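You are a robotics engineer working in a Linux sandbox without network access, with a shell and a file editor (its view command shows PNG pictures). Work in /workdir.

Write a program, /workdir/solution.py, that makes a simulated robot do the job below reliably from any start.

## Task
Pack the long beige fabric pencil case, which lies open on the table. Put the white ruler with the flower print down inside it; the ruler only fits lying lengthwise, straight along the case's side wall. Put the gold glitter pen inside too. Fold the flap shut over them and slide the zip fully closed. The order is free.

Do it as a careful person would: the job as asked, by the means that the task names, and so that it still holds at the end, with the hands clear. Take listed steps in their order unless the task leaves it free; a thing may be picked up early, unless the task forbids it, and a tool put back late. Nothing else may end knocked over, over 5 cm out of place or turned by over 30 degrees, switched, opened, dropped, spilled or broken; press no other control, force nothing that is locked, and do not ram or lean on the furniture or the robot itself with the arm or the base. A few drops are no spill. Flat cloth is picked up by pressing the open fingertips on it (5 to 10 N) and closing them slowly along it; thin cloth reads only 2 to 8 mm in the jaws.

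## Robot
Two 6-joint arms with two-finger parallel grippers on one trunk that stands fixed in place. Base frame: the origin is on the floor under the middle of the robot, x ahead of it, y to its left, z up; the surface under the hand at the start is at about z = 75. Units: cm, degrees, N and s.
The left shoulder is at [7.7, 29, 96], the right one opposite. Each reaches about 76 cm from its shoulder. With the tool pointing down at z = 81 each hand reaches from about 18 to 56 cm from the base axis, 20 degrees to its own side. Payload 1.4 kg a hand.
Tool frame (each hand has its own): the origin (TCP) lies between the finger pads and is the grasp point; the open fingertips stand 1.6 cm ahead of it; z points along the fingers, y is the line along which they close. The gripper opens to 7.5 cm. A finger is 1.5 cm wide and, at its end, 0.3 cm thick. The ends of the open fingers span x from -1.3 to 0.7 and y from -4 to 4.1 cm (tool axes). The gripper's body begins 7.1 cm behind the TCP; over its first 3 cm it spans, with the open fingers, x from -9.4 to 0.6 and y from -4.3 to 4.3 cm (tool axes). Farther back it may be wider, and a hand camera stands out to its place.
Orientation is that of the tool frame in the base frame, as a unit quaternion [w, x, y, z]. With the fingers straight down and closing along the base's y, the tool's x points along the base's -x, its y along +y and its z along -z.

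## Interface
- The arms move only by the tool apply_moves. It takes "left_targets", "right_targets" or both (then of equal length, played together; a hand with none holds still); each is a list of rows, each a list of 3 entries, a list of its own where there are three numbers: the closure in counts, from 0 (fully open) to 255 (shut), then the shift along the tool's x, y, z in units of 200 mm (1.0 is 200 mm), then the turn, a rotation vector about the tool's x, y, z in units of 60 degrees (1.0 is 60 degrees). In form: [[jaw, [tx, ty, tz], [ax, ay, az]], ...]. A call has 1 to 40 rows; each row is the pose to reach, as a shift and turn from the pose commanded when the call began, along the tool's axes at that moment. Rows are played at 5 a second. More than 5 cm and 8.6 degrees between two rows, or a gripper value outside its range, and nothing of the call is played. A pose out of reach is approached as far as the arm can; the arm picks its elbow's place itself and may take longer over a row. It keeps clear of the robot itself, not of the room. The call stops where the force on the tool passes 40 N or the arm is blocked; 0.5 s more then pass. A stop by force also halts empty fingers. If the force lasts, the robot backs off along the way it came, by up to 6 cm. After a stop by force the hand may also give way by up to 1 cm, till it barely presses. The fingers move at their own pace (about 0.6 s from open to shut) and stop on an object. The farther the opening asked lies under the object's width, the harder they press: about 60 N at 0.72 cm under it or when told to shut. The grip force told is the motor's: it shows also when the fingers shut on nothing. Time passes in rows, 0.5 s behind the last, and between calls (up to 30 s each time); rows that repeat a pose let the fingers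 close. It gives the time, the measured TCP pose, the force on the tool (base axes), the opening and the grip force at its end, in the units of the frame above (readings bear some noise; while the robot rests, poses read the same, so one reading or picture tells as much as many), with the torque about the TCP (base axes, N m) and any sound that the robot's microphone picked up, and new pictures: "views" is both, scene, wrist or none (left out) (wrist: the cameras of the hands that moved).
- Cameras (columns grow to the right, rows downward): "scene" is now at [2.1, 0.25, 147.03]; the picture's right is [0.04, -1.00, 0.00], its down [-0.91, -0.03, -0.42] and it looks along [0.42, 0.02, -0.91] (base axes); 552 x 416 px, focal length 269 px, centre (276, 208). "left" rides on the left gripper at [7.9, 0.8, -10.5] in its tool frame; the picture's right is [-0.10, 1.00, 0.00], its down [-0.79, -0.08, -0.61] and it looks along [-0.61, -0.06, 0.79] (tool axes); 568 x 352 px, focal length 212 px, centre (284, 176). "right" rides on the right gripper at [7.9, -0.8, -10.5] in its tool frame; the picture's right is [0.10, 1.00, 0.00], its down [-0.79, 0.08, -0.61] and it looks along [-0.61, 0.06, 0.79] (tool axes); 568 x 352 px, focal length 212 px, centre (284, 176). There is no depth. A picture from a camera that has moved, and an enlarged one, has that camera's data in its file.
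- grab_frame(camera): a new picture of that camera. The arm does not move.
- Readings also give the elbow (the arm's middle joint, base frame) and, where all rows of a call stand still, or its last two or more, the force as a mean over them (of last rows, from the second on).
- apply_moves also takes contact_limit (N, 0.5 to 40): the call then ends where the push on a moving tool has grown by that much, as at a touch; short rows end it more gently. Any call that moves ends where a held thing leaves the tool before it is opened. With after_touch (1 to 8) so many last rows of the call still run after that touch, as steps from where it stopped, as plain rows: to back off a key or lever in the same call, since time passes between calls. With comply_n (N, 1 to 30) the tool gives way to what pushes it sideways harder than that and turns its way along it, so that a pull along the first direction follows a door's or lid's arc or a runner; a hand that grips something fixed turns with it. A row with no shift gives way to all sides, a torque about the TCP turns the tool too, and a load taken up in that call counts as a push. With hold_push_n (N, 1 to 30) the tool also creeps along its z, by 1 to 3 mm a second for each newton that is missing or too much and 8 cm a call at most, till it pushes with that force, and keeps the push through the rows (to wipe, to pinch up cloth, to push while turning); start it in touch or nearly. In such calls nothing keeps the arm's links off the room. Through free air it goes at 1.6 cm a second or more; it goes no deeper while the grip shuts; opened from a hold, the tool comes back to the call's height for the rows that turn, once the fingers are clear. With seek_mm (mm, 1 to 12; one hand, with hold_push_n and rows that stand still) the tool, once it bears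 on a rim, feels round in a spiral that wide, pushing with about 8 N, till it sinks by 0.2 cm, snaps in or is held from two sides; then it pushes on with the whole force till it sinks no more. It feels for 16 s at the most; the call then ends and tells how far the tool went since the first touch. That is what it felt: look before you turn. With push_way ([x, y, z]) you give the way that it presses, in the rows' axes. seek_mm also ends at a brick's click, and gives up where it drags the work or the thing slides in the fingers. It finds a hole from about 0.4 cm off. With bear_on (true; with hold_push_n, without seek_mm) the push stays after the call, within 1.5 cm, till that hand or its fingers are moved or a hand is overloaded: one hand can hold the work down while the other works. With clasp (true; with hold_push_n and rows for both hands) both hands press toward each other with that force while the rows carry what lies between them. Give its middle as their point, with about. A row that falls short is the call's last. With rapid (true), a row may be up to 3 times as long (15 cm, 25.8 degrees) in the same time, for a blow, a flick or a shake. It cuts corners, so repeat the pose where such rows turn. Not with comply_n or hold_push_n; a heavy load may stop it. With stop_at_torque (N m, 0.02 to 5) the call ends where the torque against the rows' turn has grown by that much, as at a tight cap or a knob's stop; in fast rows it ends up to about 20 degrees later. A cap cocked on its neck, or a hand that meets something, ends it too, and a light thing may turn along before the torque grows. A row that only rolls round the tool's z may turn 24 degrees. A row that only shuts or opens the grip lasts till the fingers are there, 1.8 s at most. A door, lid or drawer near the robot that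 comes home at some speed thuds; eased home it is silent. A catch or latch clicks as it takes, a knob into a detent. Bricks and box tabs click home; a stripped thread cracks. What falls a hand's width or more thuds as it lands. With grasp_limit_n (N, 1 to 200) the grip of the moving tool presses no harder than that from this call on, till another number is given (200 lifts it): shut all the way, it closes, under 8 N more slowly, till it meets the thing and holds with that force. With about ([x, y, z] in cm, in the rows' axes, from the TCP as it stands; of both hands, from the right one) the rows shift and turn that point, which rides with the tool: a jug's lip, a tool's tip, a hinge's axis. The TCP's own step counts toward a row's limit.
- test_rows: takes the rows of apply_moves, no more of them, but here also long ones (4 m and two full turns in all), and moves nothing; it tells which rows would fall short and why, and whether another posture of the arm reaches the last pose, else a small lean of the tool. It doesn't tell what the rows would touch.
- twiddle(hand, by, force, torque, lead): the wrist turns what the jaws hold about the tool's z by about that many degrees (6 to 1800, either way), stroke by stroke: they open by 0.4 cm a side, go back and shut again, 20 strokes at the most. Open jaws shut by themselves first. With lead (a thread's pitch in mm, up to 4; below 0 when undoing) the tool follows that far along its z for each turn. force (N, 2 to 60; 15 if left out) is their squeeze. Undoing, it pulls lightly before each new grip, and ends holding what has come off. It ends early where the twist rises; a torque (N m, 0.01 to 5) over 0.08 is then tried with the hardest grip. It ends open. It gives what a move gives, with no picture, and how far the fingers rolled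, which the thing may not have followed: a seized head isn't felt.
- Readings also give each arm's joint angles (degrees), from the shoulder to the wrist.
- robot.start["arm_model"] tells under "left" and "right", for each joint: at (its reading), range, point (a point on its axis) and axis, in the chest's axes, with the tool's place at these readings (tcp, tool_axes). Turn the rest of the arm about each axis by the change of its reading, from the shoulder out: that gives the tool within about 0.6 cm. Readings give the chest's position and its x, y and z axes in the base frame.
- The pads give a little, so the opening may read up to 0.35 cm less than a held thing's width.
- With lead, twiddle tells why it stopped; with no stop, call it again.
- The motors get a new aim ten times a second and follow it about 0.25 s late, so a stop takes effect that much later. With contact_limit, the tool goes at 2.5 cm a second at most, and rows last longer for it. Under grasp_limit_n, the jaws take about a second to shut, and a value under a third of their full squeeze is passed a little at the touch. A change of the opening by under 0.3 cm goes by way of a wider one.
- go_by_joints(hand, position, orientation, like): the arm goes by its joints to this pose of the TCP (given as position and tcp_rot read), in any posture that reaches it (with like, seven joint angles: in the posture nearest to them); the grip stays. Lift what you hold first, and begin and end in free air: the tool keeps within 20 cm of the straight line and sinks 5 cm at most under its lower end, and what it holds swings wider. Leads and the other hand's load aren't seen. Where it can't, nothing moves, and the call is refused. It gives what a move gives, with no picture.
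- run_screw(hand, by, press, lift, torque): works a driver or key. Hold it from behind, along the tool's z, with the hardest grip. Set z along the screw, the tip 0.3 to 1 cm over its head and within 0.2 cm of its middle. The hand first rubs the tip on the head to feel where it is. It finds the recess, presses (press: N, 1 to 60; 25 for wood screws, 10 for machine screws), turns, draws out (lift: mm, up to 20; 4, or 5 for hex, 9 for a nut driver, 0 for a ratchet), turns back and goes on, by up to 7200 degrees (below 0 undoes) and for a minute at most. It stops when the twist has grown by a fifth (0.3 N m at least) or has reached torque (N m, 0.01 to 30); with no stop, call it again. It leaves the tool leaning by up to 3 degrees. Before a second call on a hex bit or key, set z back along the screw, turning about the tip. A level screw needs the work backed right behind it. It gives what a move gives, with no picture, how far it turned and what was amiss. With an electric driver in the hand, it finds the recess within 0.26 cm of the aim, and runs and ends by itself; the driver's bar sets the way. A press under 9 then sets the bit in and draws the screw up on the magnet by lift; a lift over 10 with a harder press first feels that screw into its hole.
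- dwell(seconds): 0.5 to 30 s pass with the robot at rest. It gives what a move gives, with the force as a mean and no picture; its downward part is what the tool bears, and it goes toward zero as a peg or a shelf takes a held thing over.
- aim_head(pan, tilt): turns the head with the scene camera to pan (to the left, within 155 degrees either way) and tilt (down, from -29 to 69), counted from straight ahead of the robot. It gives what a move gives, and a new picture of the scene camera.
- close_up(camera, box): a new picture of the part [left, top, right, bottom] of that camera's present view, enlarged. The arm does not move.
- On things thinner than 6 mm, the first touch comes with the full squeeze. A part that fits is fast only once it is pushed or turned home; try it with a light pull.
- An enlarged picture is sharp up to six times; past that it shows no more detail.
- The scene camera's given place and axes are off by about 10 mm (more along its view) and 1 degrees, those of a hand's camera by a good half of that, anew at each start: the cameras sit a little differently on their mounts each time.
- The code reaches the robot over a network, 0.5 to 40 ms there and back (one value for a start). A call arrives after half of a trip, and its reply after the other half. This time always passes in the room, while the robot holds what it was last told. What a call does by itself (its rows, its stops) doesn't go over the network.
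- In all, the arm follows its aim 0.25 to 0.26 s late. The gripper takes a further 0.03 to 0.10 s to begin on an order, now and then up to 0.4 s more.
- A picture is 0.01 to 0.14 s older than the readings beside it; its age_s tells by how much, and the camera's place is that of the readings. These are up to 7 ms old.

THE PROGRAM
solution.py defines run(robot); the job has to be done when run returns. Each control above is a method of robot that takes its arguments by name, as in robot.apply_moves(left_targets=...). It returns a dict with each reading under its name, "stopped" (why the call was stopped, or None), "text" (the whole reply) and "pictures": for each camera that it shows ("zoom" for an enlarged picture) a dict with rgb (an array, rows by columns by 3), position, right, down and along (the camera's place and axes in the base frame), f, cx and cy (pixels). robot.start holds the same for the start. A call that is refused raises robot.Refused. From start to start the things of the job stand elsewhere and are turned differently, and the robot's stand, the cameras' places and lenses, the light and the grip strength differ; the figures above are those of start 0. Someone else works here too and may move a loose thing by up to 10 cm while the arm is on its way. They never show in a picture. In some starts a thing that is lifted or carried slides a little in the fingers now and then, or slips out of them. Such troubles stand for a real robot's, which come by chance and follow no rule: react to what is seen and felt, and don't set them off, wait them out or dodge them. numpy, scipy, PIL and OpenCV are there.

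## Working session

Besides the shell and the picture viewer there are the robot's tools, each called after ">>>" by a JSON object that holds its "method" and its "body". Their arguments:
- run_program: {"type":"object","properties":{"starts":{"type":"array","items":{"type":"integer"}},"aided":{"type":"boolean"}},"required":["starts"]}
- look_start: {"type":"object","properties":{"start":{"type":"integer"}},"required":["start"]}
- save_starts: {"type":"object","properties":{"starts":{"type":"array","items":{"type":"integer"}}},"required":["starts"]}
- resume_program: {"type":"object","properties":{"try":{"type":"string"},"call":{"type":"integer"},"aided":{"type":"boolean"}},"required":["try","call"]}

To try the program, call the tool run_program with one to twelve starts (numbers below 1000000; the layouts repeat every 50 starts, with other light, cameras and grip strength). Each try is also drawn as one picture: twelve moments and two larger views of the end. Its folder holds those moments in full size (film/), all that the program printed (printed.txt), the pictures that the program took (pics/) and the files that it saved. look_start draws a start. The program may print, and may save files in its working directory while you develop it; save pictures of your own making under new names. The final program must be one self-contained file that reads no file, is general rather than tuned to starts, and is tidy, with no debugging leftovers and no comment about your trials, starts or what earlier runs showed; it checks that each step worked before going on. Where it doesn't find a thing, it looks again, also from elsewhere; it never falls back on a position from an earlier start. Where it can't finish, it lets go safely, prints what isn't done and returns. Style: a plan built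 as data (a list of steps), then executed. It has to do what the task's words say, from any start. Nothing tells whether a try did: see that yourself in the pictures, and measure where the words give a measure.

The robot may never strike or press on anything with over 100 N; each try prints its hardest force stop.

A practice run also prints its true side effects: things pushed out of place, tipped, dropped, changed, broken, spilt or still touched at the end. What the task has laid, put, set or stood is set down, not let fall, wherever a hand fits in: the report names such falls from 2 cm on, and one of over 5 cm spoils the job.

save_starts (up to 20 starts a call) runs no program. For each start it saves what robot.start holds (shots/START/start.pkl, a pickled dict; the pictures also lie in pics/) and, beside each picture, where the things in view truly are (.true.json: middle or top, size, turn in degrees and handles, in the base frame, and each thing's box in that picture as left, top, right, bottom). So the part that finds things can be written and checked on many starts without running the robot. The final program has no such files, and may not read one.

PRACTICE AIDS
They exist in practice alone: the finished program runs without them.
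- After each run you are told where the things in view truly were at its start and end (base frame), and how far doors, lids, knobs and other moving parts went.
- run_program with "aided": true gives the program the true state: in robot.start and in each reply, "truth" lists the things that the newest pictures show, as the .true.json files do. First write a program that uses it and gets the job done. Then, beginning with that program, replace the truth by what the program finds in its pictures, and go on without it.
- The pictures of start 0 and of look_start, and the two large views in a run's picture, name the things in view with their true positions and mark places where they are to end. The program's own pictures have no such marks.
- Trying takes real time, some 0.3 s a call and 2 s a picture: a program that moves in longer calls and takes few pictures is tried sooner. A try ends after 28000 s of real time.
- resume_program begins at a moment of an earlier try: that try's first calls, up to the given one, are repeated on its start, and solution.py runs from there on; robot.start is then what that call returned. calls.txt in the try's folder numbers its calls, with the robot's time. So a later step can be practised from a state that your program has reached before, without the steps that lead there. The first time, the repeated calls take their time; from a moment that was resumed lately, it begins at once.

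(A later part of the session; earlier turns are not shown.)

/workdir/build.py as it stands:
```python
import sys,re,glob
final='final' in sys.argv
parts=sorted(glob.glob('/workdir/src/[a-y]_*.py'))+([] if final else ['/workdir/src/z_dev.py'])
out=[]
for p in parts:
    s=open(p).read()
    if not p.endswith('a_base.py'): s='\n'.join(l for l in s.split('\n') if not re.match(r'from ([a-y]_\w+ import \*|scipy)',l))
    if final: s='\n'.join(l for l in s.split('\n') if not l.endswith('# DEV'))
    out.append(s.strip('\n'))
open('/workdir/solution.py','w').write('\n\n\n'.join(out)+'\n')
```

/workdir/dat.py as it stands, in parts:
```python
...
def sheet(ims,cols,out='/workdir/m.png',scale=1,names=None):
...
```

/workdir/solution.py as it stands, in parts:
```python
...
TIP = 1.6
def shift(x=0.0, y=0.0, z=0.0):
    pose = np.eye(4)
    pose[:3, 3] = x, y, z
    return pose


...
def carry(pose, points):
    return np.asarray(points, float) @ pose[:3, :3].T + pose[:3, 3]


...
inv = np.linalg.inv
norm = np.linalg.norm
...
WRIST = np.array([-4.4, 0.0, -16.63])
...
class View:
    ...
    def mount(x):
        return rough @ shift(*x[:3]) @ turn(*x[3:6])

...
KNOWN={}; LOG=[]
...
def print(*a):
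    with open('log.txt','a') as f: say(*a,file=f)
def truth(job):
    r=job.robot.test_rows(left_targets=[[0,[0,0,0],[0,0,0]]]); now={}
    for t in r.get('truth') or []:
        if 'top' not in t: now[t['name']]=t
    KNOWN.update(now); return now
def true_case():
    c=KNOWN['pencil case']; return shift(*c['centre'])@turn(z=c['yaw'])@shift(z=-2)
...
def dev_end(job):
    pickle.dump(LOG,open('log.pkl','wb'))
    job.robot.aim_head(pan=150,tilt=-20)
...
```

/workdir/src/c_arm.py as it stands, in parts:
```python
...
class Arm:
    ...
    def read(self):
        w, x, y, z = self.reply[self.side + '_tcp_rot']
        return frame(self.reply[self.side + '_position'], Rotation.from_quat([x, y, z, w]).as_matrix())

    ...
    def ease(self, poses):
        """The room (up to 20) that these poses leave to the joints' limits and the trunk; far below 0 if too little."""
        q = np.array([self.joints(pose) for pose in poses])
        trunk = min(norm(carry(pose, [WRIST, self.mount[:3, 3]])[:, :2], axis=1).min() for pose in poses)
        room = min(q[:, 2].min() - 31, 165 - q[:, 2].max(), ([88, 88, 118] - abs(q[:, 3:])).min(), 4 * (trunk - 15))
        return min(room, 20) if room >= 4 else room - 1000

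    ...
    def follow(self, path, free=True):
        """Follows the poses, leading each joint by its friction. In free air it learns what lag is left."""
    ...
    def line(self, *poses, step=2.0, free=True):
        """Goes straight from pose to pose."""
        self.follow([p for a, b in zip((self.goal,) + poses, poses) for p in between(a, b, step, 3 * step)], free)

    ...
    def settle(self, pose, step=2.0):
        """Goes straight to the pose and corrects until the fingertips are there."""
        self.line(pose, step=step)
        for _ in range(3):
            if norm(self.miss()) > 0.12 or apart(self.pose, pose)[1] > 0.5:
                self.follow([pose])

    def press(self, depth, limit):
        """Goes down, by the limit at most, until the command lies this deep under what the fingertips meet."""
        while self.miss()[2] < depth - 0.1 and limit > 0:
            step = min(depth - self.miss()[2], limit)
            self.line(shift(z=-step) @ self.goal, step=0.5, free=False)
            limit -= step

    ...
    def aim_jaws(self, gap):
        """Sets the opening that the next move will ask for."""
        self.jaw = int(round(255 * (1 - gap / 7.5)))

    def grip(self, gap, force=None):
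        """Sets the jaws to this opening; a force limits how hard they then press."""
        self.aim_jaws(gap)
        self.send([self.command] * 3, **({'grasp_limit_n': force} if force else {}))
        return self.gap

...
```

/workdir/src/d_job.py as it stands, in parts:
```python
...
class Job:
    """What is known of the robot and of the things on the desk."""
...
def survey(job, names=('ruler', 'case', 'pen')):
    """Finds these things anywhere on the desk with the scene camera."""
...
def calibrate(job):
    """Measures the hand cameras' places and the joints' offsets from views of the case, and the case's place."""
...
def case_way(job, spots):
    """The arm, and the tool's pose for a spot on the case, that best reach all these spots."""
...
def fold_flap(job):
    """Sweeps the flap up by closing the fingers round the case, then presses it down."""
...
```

```bash
cd /workdir; cat src/d_job.py; cat ex9.py
```

```text
from c_arm import *
from scipy.optimize import least_squares


def best(ways):
    """The way with the highest rating, which is its first entry."""
    return max(ways, key=lambda way: way[0])


def level(pose):
    """The pose without its tilt."""
    return shift(*pose[:3, 3]) @ turn(z=np.degrees(np.arctan2(pose[1, 0], pose[0, 0])))


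class Job:
    """What is known of the robot and of the things on the desk."""

    def __init__(self, robot):
        self.robot = robot
        self.arms = [Arm(robot, side) for side in SIDES]
        self.places = {}
        self.shapes = {'case': SHAPES['open case'], 'ruler': SHAPES['ruler'], 'pen': SHAPES['pen']}

    def other(self, arm):
        return self.arms[1 - self.arms.index(arm)]


def enlarge(robot, view, points):
    """A close-up of the scene camera's view around these points."""
    pixels = view.project(points)
    height, width = view.tone.shape
    half = max(np.ptp(pixels, axis=0) / [width, height]) * 0.8 * np.array([width, height])
    half *= max(1, 55 / half[0])
    middle = np.clip((pixels.min(0) + pixels.max(0)) / 2, half, [width, height] - half)
    box = np.r_[middle - half, middle + half].astype(int).tolist()
    return View(robot.close_up(camera='scene', box=box)['pictures']['zoom'])


def survey(job, names=('ruler', 'case', 'pen')):
    """Finds these things anywhere on the desk with the scene camera."""
    for arm in job.arms:
        arm.park()
    view = View(job.robot.aim_head(pan=0, tilt=62)['pictures']['scene'])
    for name in names:
        shape, found = job.shapes[name], []
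        yaws = range(0, 360, 6) if name == 'case' else range(0, 180, 4)
        rough = [p for y in (-30, 0, 30) for p in rough_places(view, shape, shift(42, y, DESK), (20, 15), yaws, 3, 0.3)]
        for score, guess in sorted(rough, key=lambda p: -p[0])[:3]:
            close = enlarge(job.robot, view, carry(guess, np.vstack(shape)))
            quality, pose = refine(close, shape, guess, [1, 1, 0.01, 0.01, 0.01, 4])
            found.append((quality + score, pose))
            if quality > 0.9:
                break
        print('survey', name, [round(f[0], 2) for f in found])  # DEV
        job.places[name] = best(found)[1]
        view.hide(carry(job.places[name], np.vstack(shape)), 1)


def viewpoints(arm, case, count=5):
    """Poses that show the arm the whole case, with joint angles as unlike as can be."""
    poses = [shift(*case[:3, 3]) @ turn(x, y) @ turn(z=z) @ hand(-3.5, 0, 14.5)
             for x in range(-45, 46, 15) for y in range(-45, 46, 15) for z in range(0, 360, 30) if np.hypot(x, y) < 55]
    poses = [pose for pose in poses if pose[2, 3] > DESK + 11.5 and (pose @ arm.mount)[2, 3] > DESK + 13 and arm.ease([pose]) > 10]
    require(poses, f'the {arm.side} hand can get no view of the case')
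    angles = np.array([arm.joints(pose) for pose in poses]) * [1, 1, 1, 1, 1, 0.5]
    chosen = [int(np.argmin([pose[2, 2] for pose in poses]))]
    while len(chosen) < count:
        chosen.append(int(norm(angles[:, None] - angles[chosen], axis=2).min(1).argmax()))
    return [poses[k] for k in sorted(chosen, key=lambda k: angles[k, 5])]


def calibrate(job):
    """Measures the hand cameras' places and the joints' offsets from views of the case, and the case's place."""
    shots = []
    for arm in job.arms:
        arm.aim_jaws(7.5)
        for pose in viewpoints(arm, job.places['case']):
            arm.travel(pose)
            shots.append((arm, arm.angles, arm.picture()))
        arm.park()
        arm.mount, quality = find_mount(arm.side, [picture for owner, _, picture in shots if owner is arm])
        print('mount', round(quality, 2))  # DEV
        require(quality > 0.6, f'the {arm.side} camera does not show its fingers')

    def sightings(case, spread, span):
        for arm, angles, picture in shots:
            tool = place(arm.side, angles + arm.offsets)
            quality, pose = search(hand_view(picture, tool, arm.mount, 7.5), job.shapes['case'], case, spread, span)
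            yield quality, job.arms.index(arm), angles, inv(tool) @ pose

    def misses(x):
        case = guess @ shift(*x[12:14]) @ turn(z=x[14])
        for quality, k, angles, seen in found:
            miss = shift(z=-2) @ inv(case) @ place(job.arms[k].side, angles + x[6 * k:6 * k + 6]) @ seen @ shift(z=2)
            yield np.r_[miss[:3, 3] / 0.2, rotation_vector(miss) / [1.2, 0.7, 0.4]] * np.clip(5 * quality - 3.5, 0.05, 1)

    ends = [job.places['case'] @ turn(z=z) for z in (0, 180)]
    found, guess = max(((list(sightings(case, [2, 2, 1, 3, 3, 4], 5)), case) for case in ends),
                       key=lambda pair: sum(sighting[0] for sighting in pair[0]))
    prior = np.r_[np.tile([0.8, 1.8, 2.0, 2.3, 1.2, 2.0], 2), 1.5, 1.5, 2.0]
    for again in (True, False):
        x = least_squares(lambda x: np.r_[np.ravel(list(misses(x))), x / prior], np.zeros(15), loss='soft_l1').x
        job.places['case'] = guess @ shift(*x[12:14]) @ turn(z=x[14])
        for arm, offsets in zip(job.arms, x[:12].reshape(2, 6)):
            arm.offsets, arm.goal = offsets, place(arm.side, arm.angles + offsets)
        print('calibration', x.round(1), 'q', np.round([f[0] for f in found], 2), 'res', np.sqrt(np.mean(np.square(list(misses(x))), 1)).round(1))  # DEV
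        if again:
            found = list(sightings(job.places['case'], [0.5, 0.5, 0.5, 2, 2, 1.5], 0.6))
    require(np.median([sighting[0] for sighting in found]) > 0.8 and np.median(np.abs(list(misses(x)))) < 1.5,
            'the views of the case do not agree')


def sight(job, arm, name, span=3.0):
    """Takes the thing's place from the hand's camera. Returns how far that is from the place known before."""
    view = arm.look()
    if arm.load:
        view.hide(carry(arm.pose @ arm.held, np.vstack(job.shapes[arm.load])), 8)
    quality, pose = search(view, job.shapes[name], job.places[name], [1, 1, 0.25, 0.7, 0.7, 3], span)
    dev_sight(job, arm, name, view, quality, pose)  # DEV
    require(quality > 0.7, f'the {name} is not where it was')
    moved, job.places[name] = apart(job.places[name], pose)[0], level(pose)
    return moved


GRASP = {'ruler': (0.0, 5.0, 3.0, 18), 'pen': (-4.5, 3.5, 1.0, 25)}


def pick_ways(arm, name, lying):
    """The ways (rating, the thing's end toward the camera, the hand's pitch) to pick up a thing that lies so."""
    for flip, pitch in itertools.product((0, 180), (-10, 0, 10, 20, 30)):
        poses = [lying @ turn(z=flip) @ hand(GRASP[name][0] - back, 0, z, pitch) for back, z in ((0, -1), (2, 4), (3, 10))]
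        yield arm.ease(poses) - abs(pitch) / 2, flip, pitch


def pick(job, arm, name, flip, pitch):
    """Grips the thing across its width with the fingertips on the desk, and lifts it."""
    along, opening, width, force = GRASP[name]
    job.places[name] = job.places[name] @ turn(z=flip)

    def above(z, back=0):
        return job.places[name] @ hand(along - back, 0, z, pitch)

    arm.aim_jaws(7.5)
    arm.travel(above(10, 3))
    sight(job, arm, name, 5)
    arm.settle(above(3.5, 2))
    require(sight(job, arm, name) < 1.5, f'the {name} has moved')
    arm.aim_jaws(opening)
    arm.settle(above(1.5))
    arm.line(above(-0.4), step=0.6, free=False)
    arm.press(0.7, 1.5)
    print('touch', arm.miss().round(2), 'at', (arm.pose @ inv(above(0)))[2, 3].round(2))  # DEV
    arm.load, arm.held = name, inv(hand(along, 0, 0, pitch))
    arm.grip(0, force)
    note(job, 'gripped', arm)  # DEV
    require(abs(arm.gap - width) < 0.4, f'the fingers missed the {name}')
    arm.line(above(1.5), step=0.6, free=False)
    arm.line(above(10))
    note(job, 'lifted', arm)  # DEV
    require(abs(arm.gap - width) < 0.4, f'the {name} slipped out')


def measure_load(job, arm, viewer, spread):
    """Measures, with the viewer's camera, how the thing lies in the arm's hand."""
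    view = viewer.look()
    if viewer is not arm:
        view.hide(carry(arm.pose, np.vstack([finger(sign, arm.gap) for sign in (1, -1)])))
    quality, pose = refine(view, job.shapes[arm.load], arm.pose @ arm.held, spread, 20)
    dev_load(job, arm, view, quality, pose)  # DEV
    require(quality > 0.6, f'the {arm.load} is not seen in the hand')
    arm.held = inv(arm.pose) @ pose


def on_edge(giver):
    """From the ruler's frame to one whose z runs across its face toward the hand that takes it from the giver."""
    return shift(z=0.1) @ turn(x=90 * SIDES[giver.side])


def face_grip(pitch):
    return hand(-4, 0, 0.35, pitch)


def hand_over(job, giver, taker, pitch):
    """Passes the ruler from a grip on its edges to a grip on its faces."""
    grasp = on_edge(giver) @ face_grip(pitch)

    def rated(pose):
        gives, takes = pose @ inv(giver.held), pose @ grasp
        return min(giver.ease([gives, gives @ shift(x=1, z=-9)]), taker.ease([takes, takes @ shift(z=-8)])), pose

    ease, meeting = best(rated(shift(x, y, DESK + z) @ turn(z=yaw) @ turn(y=-tilt) @ turn(x=-roll * SIDES[giver.side]))
                         for x in (42, 36, 48) for y in (0, -6, 6) for z in (14, 18) for yaw in (0, -20, 20)
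                         for tilt in (0, -15, 15) for roll in (45, 33, 57))
    print('meeting', ease, meeting[:3, 3], rotation_vector(meeting).round())  # DEV
    require(ease > 0, 'the hands can not meet')
    giver.travel(meeting @ inv(giver.held))
    measure_load(job, giver, giver, [1, 0.03, 0.2, 0.3, 4, 0.3])
    giver.settle(meeting @ inv(giver.held))
    ruler = giver.pose @ giver.held
    taker.aim_jaws(2.5)
    taker.travel(ruler @ grasp @ shift(z=-8))
    taker.settle(ruler @ grasp @ shift(z=-2.5))
    taker.settle(ruler @ grasp, 1.0)
    note(job, 'met', giver)  # DEV
    taker.grip(0.9)
    try:
        taker.grip(0, 25)
    except Trouble:
        pass
    taker.load, taker.held = 'ruler', inv(grasp)
    giver.load = None
    giver.grip(6)
    note(job, 'taken', taker)  # DEV
    giver.aim_jaws(7.5)
    giver.line(giver.goal @ shift(z=-4), giver.goal @ shift(x=1, z=-9))
    measure_load(job, taker, giver, [1, 0.6, 0.3, 1, 1, 4])
    giver.park()


def slot(case, roll, flip):
    """The middle of the case's opening, leaning by the roll."""
    return case @ shift(0, -0.97, 3.5) @ turn(x=-roll) @ turn(z=flip)


def ruler_path(case, roll, flip):
    """Poses of the ruler on edge: one end dips in and slides home, the other follows, and it goes down."""
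    floor = -3.05 / np.cos(np.radians(roll))
    corners = ((-7.2, 5.0, 10), (-7.2, 1.5, 10), (-7.2, -0.9, 10), (-8.45, -0.9, 10), (-8.5, -0.9, 0), (-8.3, floor, 0))
    return [slot(case, roll, flip) @ shift(x, 0, z) @ turn(y=-tilt) @ shift(8.2, 0, 1.55) for x, z, tilt in corners]


def ruler_ways(arm, case):
    """The ways (rating, roll, flip, the hand's pitch) to put the ruler into the case."""
    for (roll, cost), flip, pitch in itertools.product(((-18, 0), (-10, 3), (-28, 5), (10, 8)), (0, 180), (15, 5, 25, 35)):
        poses = [pose @ face_grip(pitch) for pose in ruler_path(case, roll, flip)]
        yield arm.ease(poses) - cost - abs(pitch - 15) / 3, roll, flip, pitch


def insert_ruler(job, arm, roll, flip):
    def path():
        return [pose @ inv(arm.held @ on_edge(job.other(arm))) for pose in ruler_path(job.places['case'], roll, flip)]

    arm.travel(shift(z=3) @ path()[0])
    arm.settle(path()[0])
    sight(job, arm, 'case')
    _, over, dipped, home, levelled, down = path()
    arm.settle(over)
    note(job, 'over', arm)  # DEV
    for pose in (dipped, home, levelled, down):
        arm.line(pose, step=0.6, free=False)
        note(job, 'in', arm)  # DEV
        require(arm.miss()[2] < 0.6, 'the ruler does not go in')
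    let_go(job, arm, 0.8, roll)


def let_go(job, arm, gap, roll):
    """Opens the fingers in the case's opening and draws them out."""
    name, arm.load = arm.load, None
    arm.grip(gap)
    out = slot(job.places['case'], roll, 0)[:3, 2]
    arm.line(shift(*3 * out) @ arm.goal, step=0.6, free=False)
    arm.aim_jaws(7.5)
    arm.line(shift(*10 * out) @ arm.goal)
    note(job, 'let go', arm, name)  # DEV
    sight(job, arm, 'case')


def pack_ruler(job):
    def rated(giver):
        picking = best(pick_ways(giver, 'ruler', job.places['ruler']))
        putting = best(ruler_ways(job.other(giver), job.places['case']))
        return picking[0] + putting[0], giver, picking[1:], putting[1:]

    rating, giver, picking, (roll, flip, pitch) = best(rated(arm) for arm in job.arms)
    print('ruler plan', round(rating), giver.side, picking, roll, flip, pitch)  # DEV
    require(rating > -500, 'the ruler is out of reach')
    taker = job.other(giver)
    pick(job, giver, 'ruler', *picking)
    hand_over(job, giver, taker, pitch)
    insert_ruler(job, taker, roll, flip)
    taker.park()


def pen_path(case, roll, flip):
    """Poses of the pen, gripped near its high end, on the way down until the low end is just over the floor."""
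    return [slot(case, roll, flip) @ shift(-4.5, 0, z) @ turn(y=11) @ shift(4.5, 0, -0.55) for z in (7.5, 3.8, -0.1)]


def pack_pen(job):
    def ways(arm):
        for rating, end, pitch in pick_ways(arm, 'pen', job.places['pen']):
            for (roll, cost), flip in itertools.product(((-20, 0), (-10, 3), (-28, 3), (0, 7), (10, 12)), (0, 180)):
                poses = [pose @ hand(GRASP['pen'][0], 0, 0, pitch) for pose in pen_path(job.places['case'], roll, flip)]
                yield rating + arm.ease(poses) - cost, arm, (end, pitch), roll, flip

    rating, arm, picking, roll, flip = best(way for arm in job.arms for way in ways(arm))
    print('pen plan', round(rating), arm.side, picking, roll, flip)  # DEV
    require(rating > -500, 'the pen is out of reach')
    pick(job, arm, 'pen', *picking)

    def path():
        return [pose @ inv(arm.held) for pose in pen_path(job.places['case'], roll, flip)]

    arm.travel(shift(z=3) @ path()[0])
    arm.settle(path()[0])
    sight(job, arm, 'case')
    _, over, down = path()
    arm.settle(over)
    note(job, 'over', arm)  # DEV
    arm.line(down, step=0.6, free=False)
    note(job, 'in', arm)  # DEV
    require(arm.miss()[2] < 0.8, 'the pen does not go in')
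    let_go(job, arm, 1.6, roll)
    arm.park()


def case_way(job, spots):
    """The arm, and the tool's pose for a spot on the case, that best reach all these spots."""
    def rated(arm, flip, pitch):
        def at(x, y, z):
            return job.places['case'] @ shift(x, y, z) @ turn(z=flip) @ hand(0, 0, 0, pitch)

        back = -3.5 * np.cos(np.radians(flip))
        return arm.ease([at(*spot) for spot in spots + [(back, -1, 12)]]) - abs(pitch) / 2, arm, at, back

    rating, arm, at, back = best(rated(*way) for way in itertools.product(job.arms, (0, 180), (0, 10, 20, 30)))
    print('case way', round(rating), arm.side)  # DEV
    require(rating > -500, 'the case is out of reach')
    job.other(arm).park()
    arm.aim_jaws(7.5)
    arm.travel(at(back, -1, 12))
    sight(job, arm, 'case', 5)
    return arm, at, back


def fold_flap(job):
    """Sweeps the flap up by closing the fingers round the case, then presses it down."""
    arm, at, back = case_way(job, [(0, -1, 1.2), (0, -1, 7)])
    arm.settle(at(0, -0.9, 6))
    arm.line(at(0, -0.9, 1.5), step=1.0)
    note(job, 'straddle', arm)  # DEV
    for gap, y in ((6.8, -0.7), (6.1, -0.45), (5.4, -0.2)):
        arm.aim_jaws(gap)
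        arm.line(at(0, y, 1.5), free=False)
    arm.line(at(0, 0, 1.5), free=False)
    arm.grip(0, 10)
    note(job, 'squeezed', arm)  # DEV
    arm.grip(6.5)
    arm.line(at(0, 0, 6), step=1.0)
    arm.grip(0)
    arm.settle(at(0, -1.1, 5.5))
    arm.line(at(0, -1.1, 3.3), step=0.5, free=False)
    note(job, 'pressed', arm)  # DEV
    arm.line(at(0, -1.1, 6), step=1.0, free=False)
    arm.aim_jaws(7.5)
    arm.line(at(back, -1, 12))
    job.shapes['case'] = SHAPES['shut case']
    sight(job, arm, 'case')


def close_zip(job):
    """Pinches the slider and pulls it to the end of the zip."""
    arm, at, back = case_way(job, [(x, 0, z) for x in (-7.5, 0, 9) for z in (3, 6)])
    arm.aim_jaws(1.6)
    arm.line(at(-7.4, 0, 8))
    arm.settle(at(-7.4, 0, 5.3))
    arm.line(at(-7.4, 0, 3.7), step=0.5, free=False)
    arm.press(0.6, 1.0)
    top = carry(inv(job.places['case']) @ arm.pose, [0, 0, TIP])[2]
    print('top', round(top, 2))  # DEV
    arm.line(at(-7.4, 0, top + 0.15), free=False)
    arm.grip(0, 30)
    note(job, 'pinched', arm)  # DEV
    require(0.25 < arm.gap < 0.8, 'the fingers missed the slider')
    arm.line(at(-7.4, 0, top - 0.8), step=0.5, free=False)
    for x in (-4, 0, 4, 8, 9.3):
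        arm.line(at(x, 0, top - 0.8), step=0.5, free=False)
        note(job, f'pull {x}', arm)  # DEV
    arm.line(at(8.7, 0, top), step=0.5, free=False)
    arm.grip(1.6)
    arm.line(at(8.7, 0, 7), step=1.0, free=False)
    arm.aim_jaws(7.5)
    arm.line(at(back, -1, 12))
    note(job, 'zipped', arm)  # DEV
    sight(job, arm, 'case')
    arm.park()


PLAN = [survey, calibrate, pack_ruler, pack_pen, fold_flap, close_zip]


def run(robot):
    job = Job(robot)
    for step in PLAN:
        try:
            step(job)
        except Trouble as trouble:
            print('TROUBLE', step.__name__, trouble); say('TROUBLE', step.__name__, trouble)
            note(job, 'trouble', job.arms[0])  # DEV
            break
    dev_end(job)  # DEV
def lay(job,arm,spot):
    name=arm.load; arm.travel(shift(z=8)@spot@inv(arm.held)); arm.settle(shift(z=1.2)@spot@inv(arm.held)); arm.press(.4,2.5)
    arm.load=None; arm.grip(GRASP[name][1]); arm.line(shift(z=8)@arm.goal); job.places[name]=spot
def run(robot):
    job=Job(robot)
    for a in job.arms: a.park()
    T=truth(job)
    if not any(abs(t['centre'][1]-5)<.2 for t in T.values() if t['name']=='floral ruler') or True:
        pass
    survey(job)
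    if abs(job.places['ruler'][0,3]-28.5)<3:
        rng=np.random.default_rng(0); M=[]; a=job.arms[0]; job.arms[1].park()
        a.travel(hand(33,22,90))
        while len(M)<350:
            G=shift(rng.uniform(20,40),rng.uniform(-15,40),rng.uniform(76,92))@turn(*rng.uniform(-45,45,2))@turn(z=rng.uniform(0,360))@hand(0,0,0)
            q=solve('left',G); w=carry(G,WRIST)
            if q[2]<36 or q[2]>170 or (abs(q[3:])>[85,85,115]).any() or (norm(w[:2])>24 and q[2]<135): continue
            d=inv(a.command)@G
            r=robot.test_rows(left_targets=[[0,(d[:3,3]/20).tolist(),(rotation_vector(d)/60).tolist()]]); M.append((G,q,r['text']))
        pickle.dump(M,open('map.pkl','wb'))
    calibrate(job)
    for name in ('pen','ruler','ruler','ruler','pen'):
        try:
            r,arm,way=best((w[0],a,w[1:]) for a in job.arms for w in pick_ways(a,name,job.places[name]))
            print('PICK',name,arm.side,way); pick(job,arm,name,*way); spot=job.places[name]; home=arm.goal
            for k in range(2):
                arm.travel(shift(0,6*SIDES[arm.side],0)@home@turn(x=-30*SIDES[arm.side])); note(job,'a',arm); arm.travel(home); note(job,'b',arm)
            lay(job,arm,spot); arm.park()
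        except Trouble as t:
            print('TROUBLE',t); note(job,'trouble',arm); arm.load=None; arm.aim_jaws(7.5); arm.line(shift(z=6)@arm.goal); survey(job,[name])
    dev_end(job)
```

```bash
cd /workdir; ls runs | tail -30; for s in 102 108 109 104 112 105; do echo == $s; sed -n '/case way/,$p' runs/020_start$s/log.txt | cut -c1-220; done
```

```text
014_start0
015_start0
015_start3
016_start53
016_start70
017_start53
017_start55
017_start61
017_start67
017_start70
017_start80
017_start86
017_start94
018_start100
019_start100
020_start101
020_start102
020_start103
020_start104
020_start105
020_start106
020_start107
020_start108
020_start109
020_start110
020_start111
020_start112
021_start103
021_start106
021_start111
== 102
case way 20 left
  sight case l q 0.98 change [-0.11  0.07 -0.08] [ 0.11 -0.09 -0.19] err [ 0.33 -0.52  0.06]
  [190s] straddle l gap 7.49 miss [0.08 0.01 0.11] | case [ 0.32 -0.53  0.06] 1 t0 flap 110.0 zip 16.0
  [195s] squeezed l gap 4.70 miss [-0.23  0.14 -0.36] | case [ 0.36 -0.39  0.06] 0 t0 flap 11.8 zip 16.0
  [206s] pressed l gap 0.02 miss [-0.09  0.05  0.47] | case [ 0.36 -0.39  0.06] 0 t0 flap -0.0 zip 16.0
  sight case l q 0.97 change [-0.08  0.07  0.08] [ 0.04 -0.13 -0.58] err [ 0.44 -0.45 -0.02]
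case way 20 left
  sight case l q 0.98 change [-0.    0.01 -0.04] [ 0.04  0.03 -0.02] err [ 0.44 -0.46  0.01]
top 3.77
  [220s] pinched l gap 0.44 miss [-0.13  0.02  0.02] | case [ 0.44 -0.46  0.01] 1 t0 flap -0.0 zip 16.0
  [223s] pull -4 l gap 0.44 miss [-0.7  -1.27  0.79] | case [ 1.6  -0.81  0.01] -0 t0 flap -0.0 zip 15.36
  [226s] pull 0 l gap 0.44 miss [-0.25 -1.15  0.81] | case [ 5.53 -1.08  0.01] -0 t0 flap -0.0 zip 15.01
  [228s] pull 4 l gap 0.44 miss [-0.32 -1.17  0.75] | case [ 9.16 -1.08  0.01] 1 t0 flap -0.0 zip 14.72
  [230s] pull 8 l gap 0.45 miss [-0.02 -0.86  0.72] | case [13.57 -1.18  0.01] -0 t0 flap -0.0 zip 14.62
  [231s] pull 9.3 l gap 0.44 miss [-0.19 -0.83  0.71] | case [14.63 -0.99  0.01] -0 t0 flap -0.0 zip 14.52
  [238s] zipped l gap 7.49 miss [-0.05  0.   -0.34] | case [14.58 -0.91  0.01] 1 t0 flap -0.0 zip 14.52
  sight case l q 0.50 change [ 5.42 -0.6   0.06] [ 0.01 -0.17 -0.65] err [ 9.17 -0.2  -0.08]
TROUBLE close_zip the case is not where it was
  [238s] trouble l gap 7.49 miss [-0.05  0.   -0.34] | case [14.58 -0.91  0.01] 1 t0 flap -0.0 zip 14.52
== 108
case way 20 right
  sight case r q 1.00 change [0.09 0.08 0.06] [-0.16  0.24  0.16] err [0.23 0.08 0.02]
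  [171s] straddle r gap 7.48 miss [-0.05  0.03  0.03] | case [0.24 0.08 0.02] -1 t0 flap 110.0 zip 16.0
  [176s] squeezed r gap 4.68 miss [ 0.07  0.06 -0.04] | case [0.24 0.08 0.02] -1 t0 flap 18.1 zip 16.0
  [189s] pressed r gap 0.00 miss [-0.13 -0.04  0.36] | case [0.24 0.08 0.02] -1 t0 flap -0.0 zip 16.0
  sight case r q 1.00 change [0.12 0.08 0.03] [-0.03 -0.1   0.11] err [ 0.12 -0.   -0.02]
case way 20 right
  sight case r q 1.00 change [ 0.01 -0.06 -0.04] [-0.01 -0.14 -0.12] err [0.11 0.06 0.02]
top 3.7
  [202s] pinched r gap 0.46 miss [-0.05  0.04 -0.04] | case [ 0.13 -0.14  0.02] -1 t1 flap -0.0 zip 16.0
  [205s] pull -4 r gap 0.46 miss [0.56 1.29 0.85] | case [2.01 0.1  0.02] -1 t0 flap -0.0 zip 15.98
  [207s] pull 0 r gap 0.47 miss [0.82 1.37 0.88] | case [5.8  0.49 0.02] -1 t1 flap -0.0 zip 15.98
  [209s] pull 4 r gap 0.47 miss [1.07 1.46 0.85] | case [9.7  0.68 0.02] -1 t0 flap -0.0 zip 15.98
  [212s] pull 8 r gap 0.47 miss [1.3  1.4  0.86] | case [13.71  0.9   0.02] -1 t0 flap -0.0 zip 15.98
  [213s] pull 9.3 r gap 0.47 miss [1.45 1.41 0.85] | case [15.    1.06  0.02] -1 t0 flap -0.0 zip 15.97
  [218s] zipped r gap 7.46 miss [-0.07  0.01  0.16] | case [16.06 -0.11  0.02] -1 t0 flap -0.0 zip 15.97
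  sight case r q 0.32 change [ 3.71  0.07 -0.06] [-0.01  0.04 -0.48] err [12.35 -0.08  0.09]
TROUBLE close_zip the case is not where it was
  [106s] trouble l gap 7.50 miss [ 0.27 -0.21 -0.  ] | case [16.06 -0.11  0.02] -1 t0 flap -0.0 zip 15.97
== 109
case way -1 left
  sight case l q 1.00 change [0.01 0.03 0.09] [0.02 0.14 0.02] err [-0.49  1.04 -0.08]
  [184s] straddle l gap 7.52 miss [ 0.03 -0.07  0.05] | case [-0.48  1.04 -0.08] 0 t0 flap 110.0 zip 16.0
  [190s] squeezed l gap 4.68 miss [-0.14  0.2  -0.31] | case [-0.51  1.23 -0.08] 0 t0 flap 29.5 zip 16.0
  [202s] pressed l gap 0.01 miss [ 0.03 -0.07  0.7 ] | case [-0.51  1.23 -0.08] 0 t0 flap -0.0 zip 16.0
  sight case l q 1.00 change [ 0.08 -0.01  0.06] [ 0.03 -0.22  0.36] err [-0.58  1.24 -0.14]
case way -1 left
  sight case l q 1.00 change [0.11 0.07 0.03] [ 0.04 -0.2   0.05] err [-0.68  1.18 -0.17]
top 3.97
  [217s] pinched l gap 0.36 miss [ 0.07 -0.07  0.03] | case [-0.76  0.97 -0.17] -0 t1 flap -0.0 zip 16.0
  [220s] pull -4 l gap 0.40 miss [ 0.04 -1.04  0.9 ] | case [-0.67  0.98 -0.17] -0 t0 flap -0.0 zip 13.93
  [222s] pull 0 l gap 0.38 miss [ 0.22 -1.01  0.87] | case [ 2.89  0.69 -0.17] -1 t0 flap -0.0 zip 13.44
  [224s] pull 4 l gap 0.38 miss [ 0.33 -1.05  0.87] | case [ 6.84  0.56 -0.17] -1 t0 flap -0.0 zip 13.41
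  [227s] pull 8 l gap 0.38 miss [ 0.27 -1.09  0.84] | case [10.57  0.49 -0.17] -1 t0 flap -0.0 zip 13.32
  [228s] pull 9.3 l gap 0.38 miss [ 0.25 -1.18  0.79] | case [11.47  0.5  -0.17] -1 t0 flap -0.0 zip 12.97
  [233s] zipped l gap 7.49 miss [-0.06 -0.02  0.26] | case [11.92  0.96 -0.17] -0 t0 flap -0.0 zip 12.97
  sight case l q 0.26 change [-0.11  0.13 -0.13] [ 0.02  0.06 -1.16] err [12.02  1.07 -0.02]
TROUBLE close_zip the case is not where it was
  [233s] trouble l gap 7.49 miss [-0.06 -0.02  0.26] | case [11.92  0.96 -0.17] -0 t0 flap -0.0 zip 12.97
== 104
case way 16 right
  sight case r q 0.99 change [-0.02  0.02 -0.05] [ 0.26 -0.32  0.14] err [-1.51  0.63 -0.02]
  [180s] straddle r gap 7.44 miss [ 0.07 -0.1   0.15] | case [-1.52  0.62 -0.03] -1 t0 flap 110.0 zip 16.0
  [185s] squeezed r gap 4.72 miss [-0.15 -0.03 -0.15] | case [-1.52  0.77 -0.03] -1 t0 flap 25.6 zip 16.0
  [198s] pressed r gap 0.02 miss [0.03 0.06 0.57] | case [-1.52  0.77 -0.03] -1 t0 flap -0.0 zip 16.0
  sight case r q 0.98 change [-0.01 -0.    0.06] [ 0.01 -0.24  0.13] err [-1.5   0.77 -0.08]
case way 10 right
  sight case r q 0.95 change [ 0.06  0.05 -0.1 ] [ 0.08 -0.05  0.19] err [-1.57  0.73  0.01]
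top 3.92
  [212s] pinched r gap 0.46 miss [-0.06  0.03 -0.11] | case [-1.56  0.59  0.01] -1 t0 flap -0.0 zip 16.0
  [214s] pull -4 r gap 0.46 miss [-2.15 -1.83  0.8 ] | case [-1.42  0.59  0.01] -1 t0 flap -0.0 zip 15.64
  [217s] pull 0 r gap 0.46 miss [-2.47 -2.21  0.87] | case [0.28 0.48 0.01] -2 t0 flap -0.0 zip 13.89
  [219s] pull 4 r gap 0.46 miss [-2.44 -2.25  0.93] | case [0.28 0.48 0.01] -1 t0 flap -0.0 zip 9.98
  [221s] pull 8 r gap 0.46 miss [-2.39 -2.24  0.99] | case [0.35 0.56 0.01] -1 t0 flap -0.0 zip 6.04
  [222s] pull 9.3 r gap 0.46 miss [-2.1  -1.96  1.02] | case [0.35 0.56 0.01] -1 t0 flap -0.0 zip 4.37
  [228s] zipped r gap 7.49 miss [ 0.19  0.2  -0.13] | case [0.48 0.7  0.01] -1 t0 flap -0.0 zip 4.04
  sight case r q 0.98 change [ 2.07  0.07 -0.03] [ 0.04 -0.12  0.48] err [-1.57  0.64  0.05]
== 112
case way 20 left
  sight case l q 1.00 change [-0.03 -0.03 -0.02] [-0.02 -0.17 -0.55] err [0.02 0.49 0.11]
  [184s] straddle l gap 7.52 miss [ 0.11 -0.18  0.12] | case [0.02 0.49 0.11] 1 t0 flap 110.0 zip 16.0
  [189s] squeezed l gap 4.71 miss [ 0.12 -0.09 -0.04] | case [0.05 0.63 0.11] 1 t0 flap 8.8 zip 16.0
  [201s] pressed l gap 0.00 miss [ 0.06 -0.17  0.53] | case [0.   0.71 0.11] 1 t0 flap -0.0 zip 16.0
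  sight case l q 1.00 change [-0.15  0.2   0.03] [ 0.04 -0.17  0.06] err [0.16 0.52 0.08]
case way 20 left
  sight case l q 1.00 change [ 0.01  0.03 -0.03] [ 0.06 -0.13  0.06] err [0.15 0.48 0.11]
top 3.75
  [213s] pinched l gap 0.46 miss [ 0.04 -0.01  0.08] | case [0.18 0.62 0.11] 1 t0 flap -0.0 zip 16.0
  [216s] pull -4 l gap 0.45 miss [0.31 0.2  0.92] | case [0.13 0.71 0.11] 1 t0 flap -0.0 zip 13.21
  [218s] pull 0 l gap 0.46 miss [0.38 0.16 0.97] | case [0.49 0.69 0.11] 1 t0 flap -0.0 zip 9.63
  [220s] pull 4 l gap 0.46 miss [0.45 0.21 1.  ] | case [0.76 0.62 0.11] 1 t0 flap -0.0 zip 5.98
  [223s] pull 8 l gap 0.46 miss [0.54 0.23 1.07] | case [0.76 0.62 0.11] 1 t0 flap -0.0 zip 2.12
  [224s] pull 9.3 l gap 0.46 miss [0.53 0.15 1.08] | case [0.85 0.67 0.11] 1 t0 flap -0.0 zip 0.78
  [229s] zipped l gap 7.47 miss [ 0.05 -0.14 -0.27] | case [0.85 0.67 0.11] 1 t0 flap -0.0 zip 0.78
  sight case l q 1.00 change [0.66 0.14 0.04] [ 0.04 -0.21  0.28] err [0.2  0.53 0.07]
== 105
```

View /workdir/start0/pics/000_scene.png

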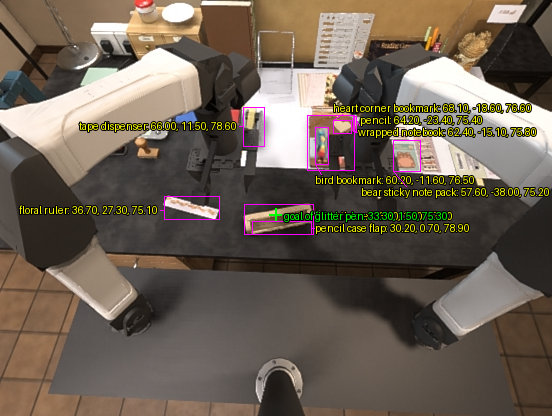

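```bash
cd /workdir; ls runs/020_start108 runs/020_start108/pics runs/020_start108/film runs/019_start100; cat dat.py; sed -n '/case way/,$p' runs/019_start100/log.txt | cut -c1-220; cat runs/020_start108/calls.txt | tail -30 | cut -c1-200
```

```text
runs/019_start100:
calls.txt
film
film.png
log.pkl
pics
printed.txt
solution.py
v00_ruler.jpg
v01_ruler.jpg
v02_load.jpg
v03_load.jpg
v04_case.jpg
v05_pen.jpg
v06_pen.jpg
v07_case.jpg
v08_case.jpg
v09_case.jpg
v10_case.jpg
v11_case.jpg

runs/020_start108:
calls.txt
film
film.png
log.pkl
log.txt
pics
printed.txt
solution.py
v00_ruler.jpg
v01_ruler.jpg
v02_load.jpg
v03_load.jpg
v04_case.jpg
v05_case.jpg
v06_pen.jpg
v07_pen.jpg
v08_case.jpg
v09_case.jpg
v10_case.jpg
v11_case.jpg
v12_case.jpg
v13_case.jpg

runs/020_start108/film:
00_0s.png
01_18s.png
02_30s.png
03_52s.png
04_79s.png
05_90s.png
06_110s.png
07_123s.png
08_151s.png
09_184s.png
10_205s.png
11_221s.png

runs/020_start108/pics:
000_left.json
000_left.png
000_right.json
000_right.png
000_scene.json
000_scene.png
004_scene.json
004_scene.png
005_zoom.json
005_zoom.png
006_zoom.json
006_zoom.png
007_zoom.json
007_zoom.png
010_left.json
010_left.png
012_left.json
012_left.png
015_left.json
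015_left.png
017_left.json
017_left.png
020_left.json
020_left.png
024_right.json
024_right.png
026_right.json
026_right.png
029_right.json
029_right.png
031_right.json
031_right.png
034_right.json
034_right.png
039_left.json
039_left.png
043_left.json
043_left.png
057_left.json
057_left.png
077_left.json
077_left.png
086_right.json
086_right.png
104_right.json
104_right.png
109_right.json
109_right.png
112_right.json
112_right.png
126_right.json
126_right.png
138_right.json
138_right.png
143_right.json
143_right.png
168_right.json
168_right.png
171_right.json
171_right.png
201_right.json
201_right.png
204_scene.json
204_scene.png
import pickle,glob,sys,numpy as np,cv2
sys.path.insert(0,'/workdir/src')
def data(s): return pickle.load(open(sorted(glob.glob(f'/workdir/runs/0*_start{s}/data.pkl'))[-1],'rb'))
def sheet(ims,cols,out='/workdir/m.png',scale=1,names=None):
    ims=[cv2.resize(np.ascontiguousarray(i),None,fx=scale,fy=scale,interpolation=cv2.INTER_AREA) for i in ims]
    h=max(i.shape[0] for i in ims); w=max(i.shape[1] for i in ims); M=np.zeros(((len(ims)+cols-1)//cols*h,cols*w,3),np.uint8)
    for k,i in enumerate(ims):
        if i.ndim==2: i=np.dstack([i]*3)
        i=i[:,:,::-1].copy()
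        if names: cv2.putText(i,str(names[k]),(3,12),0,.42,(0,255,0),1)
        M[k//cols*h:k//cols*h+i.shape[0],k%cols*w:k%cols*w+i.shape[1]]=i
    cv2.imwrite(out,M)
149 192.5 s test_rows
150 194.3 s apply_moves
151 195.8 s apply_moves
152 196.5 s apply_moves
153 197.8 s apply_moves
154 198.6 s apply_moves
155 199.3 s apply_moves
156 200.1 s apply_moves
157 202.1 s apply_moves
158 202.1 s test_rows
159 203.1 s apply_moves
160 205.0 s apply_moves
161 205.0 s test_rows
162 207.1 s apply_moves
163 207.2 s test_rows
164 209.3 s apply_moves
165 209.3 s test_rows
166 211.7 s apply_moves
167 211.7 s test_rows
168 212.8 s apply_moves
169 212.8 s test_rows
170 214.0 s apply_moves
171 215.3 s apply_moves
172 216.7 s apply_moves
173 218.0 s apply_moves
174 218.0 s test_rows
175 218.0 s grab_frame
176 218.3 s test_rows
177 218.3 s test_rows
178 221.1 s aim_headsed: can't read runs/019_start100/log.txt: No such file or directory
```

```bash
cd /workdir; python -c "
from dat import *
ims=[cv2.imread(f'runs/020_start108/pics/{n}.png')[:,:,::-1] for n in ('143_right','171_right','201_right')]+[cv2.resize(cv2.imread('runs/020_start108/film/10_205s.png')[:,:,::-1],(568,352))]
sheet(ims,2,scale=1.4)"
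```

```text
(no output)
```

View /workdir/m.png

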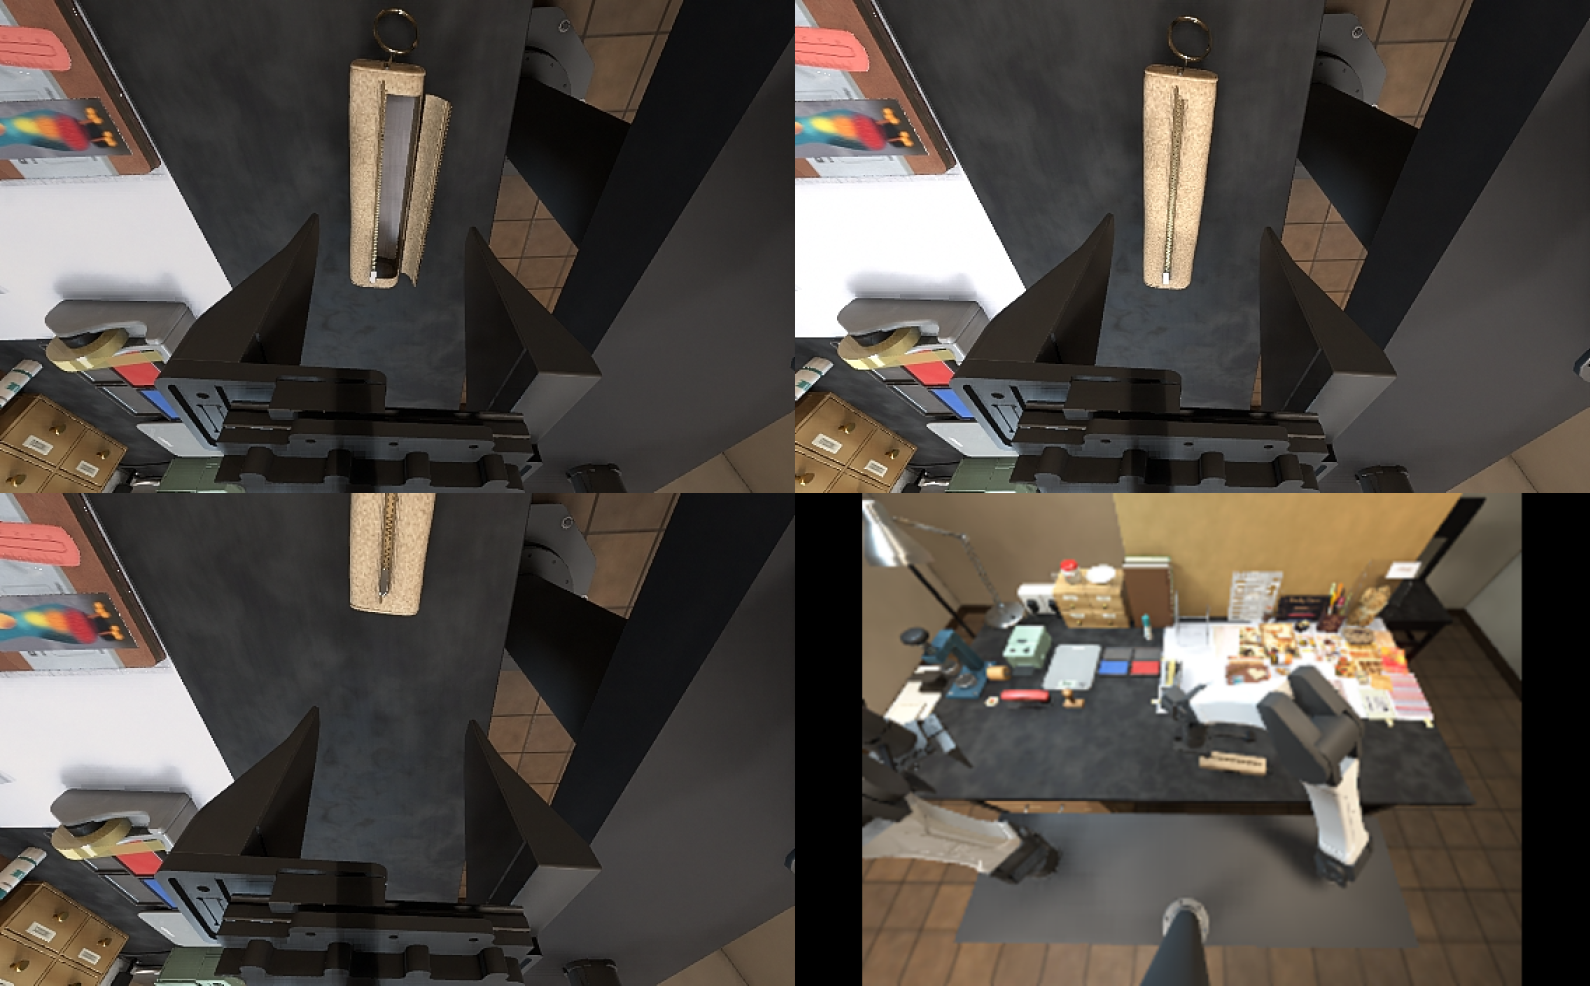

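```bash
cd /workdir; python - <<'E'
import re
p='src/c_arm.py'; s=open(p).read()
s=s.replace("""        trunk = min(norm(carry(pose, [WRIST, self.mount[:3, 3]])[:, :2], axis=1).min() for pose in poses)
        room = min(q[:, 2].min() - 31, 165 - q[:, 2].max(), ([88, 88, 118] - abs(q[:, 3:])).min(), 4 * (trunk - 15))""",
"""        trunk = min((carry(pose, [WRIST, self.mount[:3, 3]])[:, 0] - [21, 19]).min() for pose in poses)
        room = min(q[:, 2].min() - 31, 165 - q[:, 2].max(), ([88, 88, 118] - abs(q[:, 3:])).min(), 4 * trunk)""")
open(p,'w').write(s)
p='src/d_job.py'; s=open(p).read()
s=s.replace("""    arm.settle(at(0, -1.1, 5.5))
    arm.line(at(0, -1.1, 3.3), step=0.5, free=False)""","""    arm.settle(at(0, -1.7, 6))
    arm.line(at(0, -1.5, 4.6), at(0, -1.1, 3.4), step=0.5, free=False)""")
open(p,'w').write(s)
E
cat > ex10.py <<'E'
def run(robot):
    job=Job(robot)
    survey(job); calibrate(job); fold_flap(job)
    arm, at, back = case_way(job, [(x, 0, z) for x in (-7.5, 0, 9) for z in (3, 6)])
    truth(job); off=job.places['case']@inv(true_case())
    rng=np.random.default_rng(int(robot.start['left_position'][0]*100))
    params=[(r,d,f) for r in (0.15,0.3,0.45) for d,f in ((0.6,30),(1.2,60),(2.0,60))]
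    for k in rng.permutation(len(params)):
      try:
        rise,depth,force=params[k]
        truth(job); job.places['case']=off@true_case(); z0=KNOWN['pencil case zip']['now']; x0=-7.4+16-z0; way=1 if z0>6 else -1
        arm.aim_jaws(1.6)
        arm.line(at(x0, 0, 8))
        arm.settle(at(x0, 0, 5.3))
        arm.line(at(x0, 0, 3.7), step=0.5, free=False)
        arm.press(0.6, 1.0)
        top = carry(inv(job.places['case']) @ arm.pose, [0, 0, TIP])[2]
        arm.line(at(x0, 0, top + rise), free=False)
        arm.follow([at(x0, 0, top + rise)]); 
        arm.grip(0, force); g=arm.gap
        tip=lambda: carry(inv(job.places['case']) @ arm.pose, [0, 0, TIP])
        z1=tip()[2]-top
        arm.line(at(x0, 0, top+rise-depth), step=0.5, free=False)
        z2=tip()[2]-top; truth(job); C=true_case()
        arm.line(at(x0+4.5*way, 0, top+rise-depth), step=0.5, free=False)
        truth(job); d=inv(C)@true_case()
        print(f"rise {rise} depth {depth} way {way} x0 {x0:.1f} top {top:.2f} gap {g:.2f} z {z1:.2f} {z2:.2f} {tip()[2]-top:.2f} lag {(x0+4.5*way-tip()[0])*way:.2f} y {tip()[1]:.2f} | zip {(z0-KNOWN['pencil case zip']['now'])*way:.2f} drag {d[0,3]*way:.2f} F {np.array(arm.reply[arm.side+'_ft_force'])@C[:3,:3]}")
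        x1=tip()[0]
        arm.line(at(x1, 0, top+rise), step=0.5, free=False)
        arm.grip(1.6)
        arm.line(at(x1, 0, 8), step=1.0, free=False)
      except Trouble as t:
        print('TROUBLE',params[k],t); arm.grip(1.6); arm.line(shift(z=4)@arm.goal)
    dev_end(job)
E
python build.py; cat ex10.py >> solution.py
```

```text
(no output)
```

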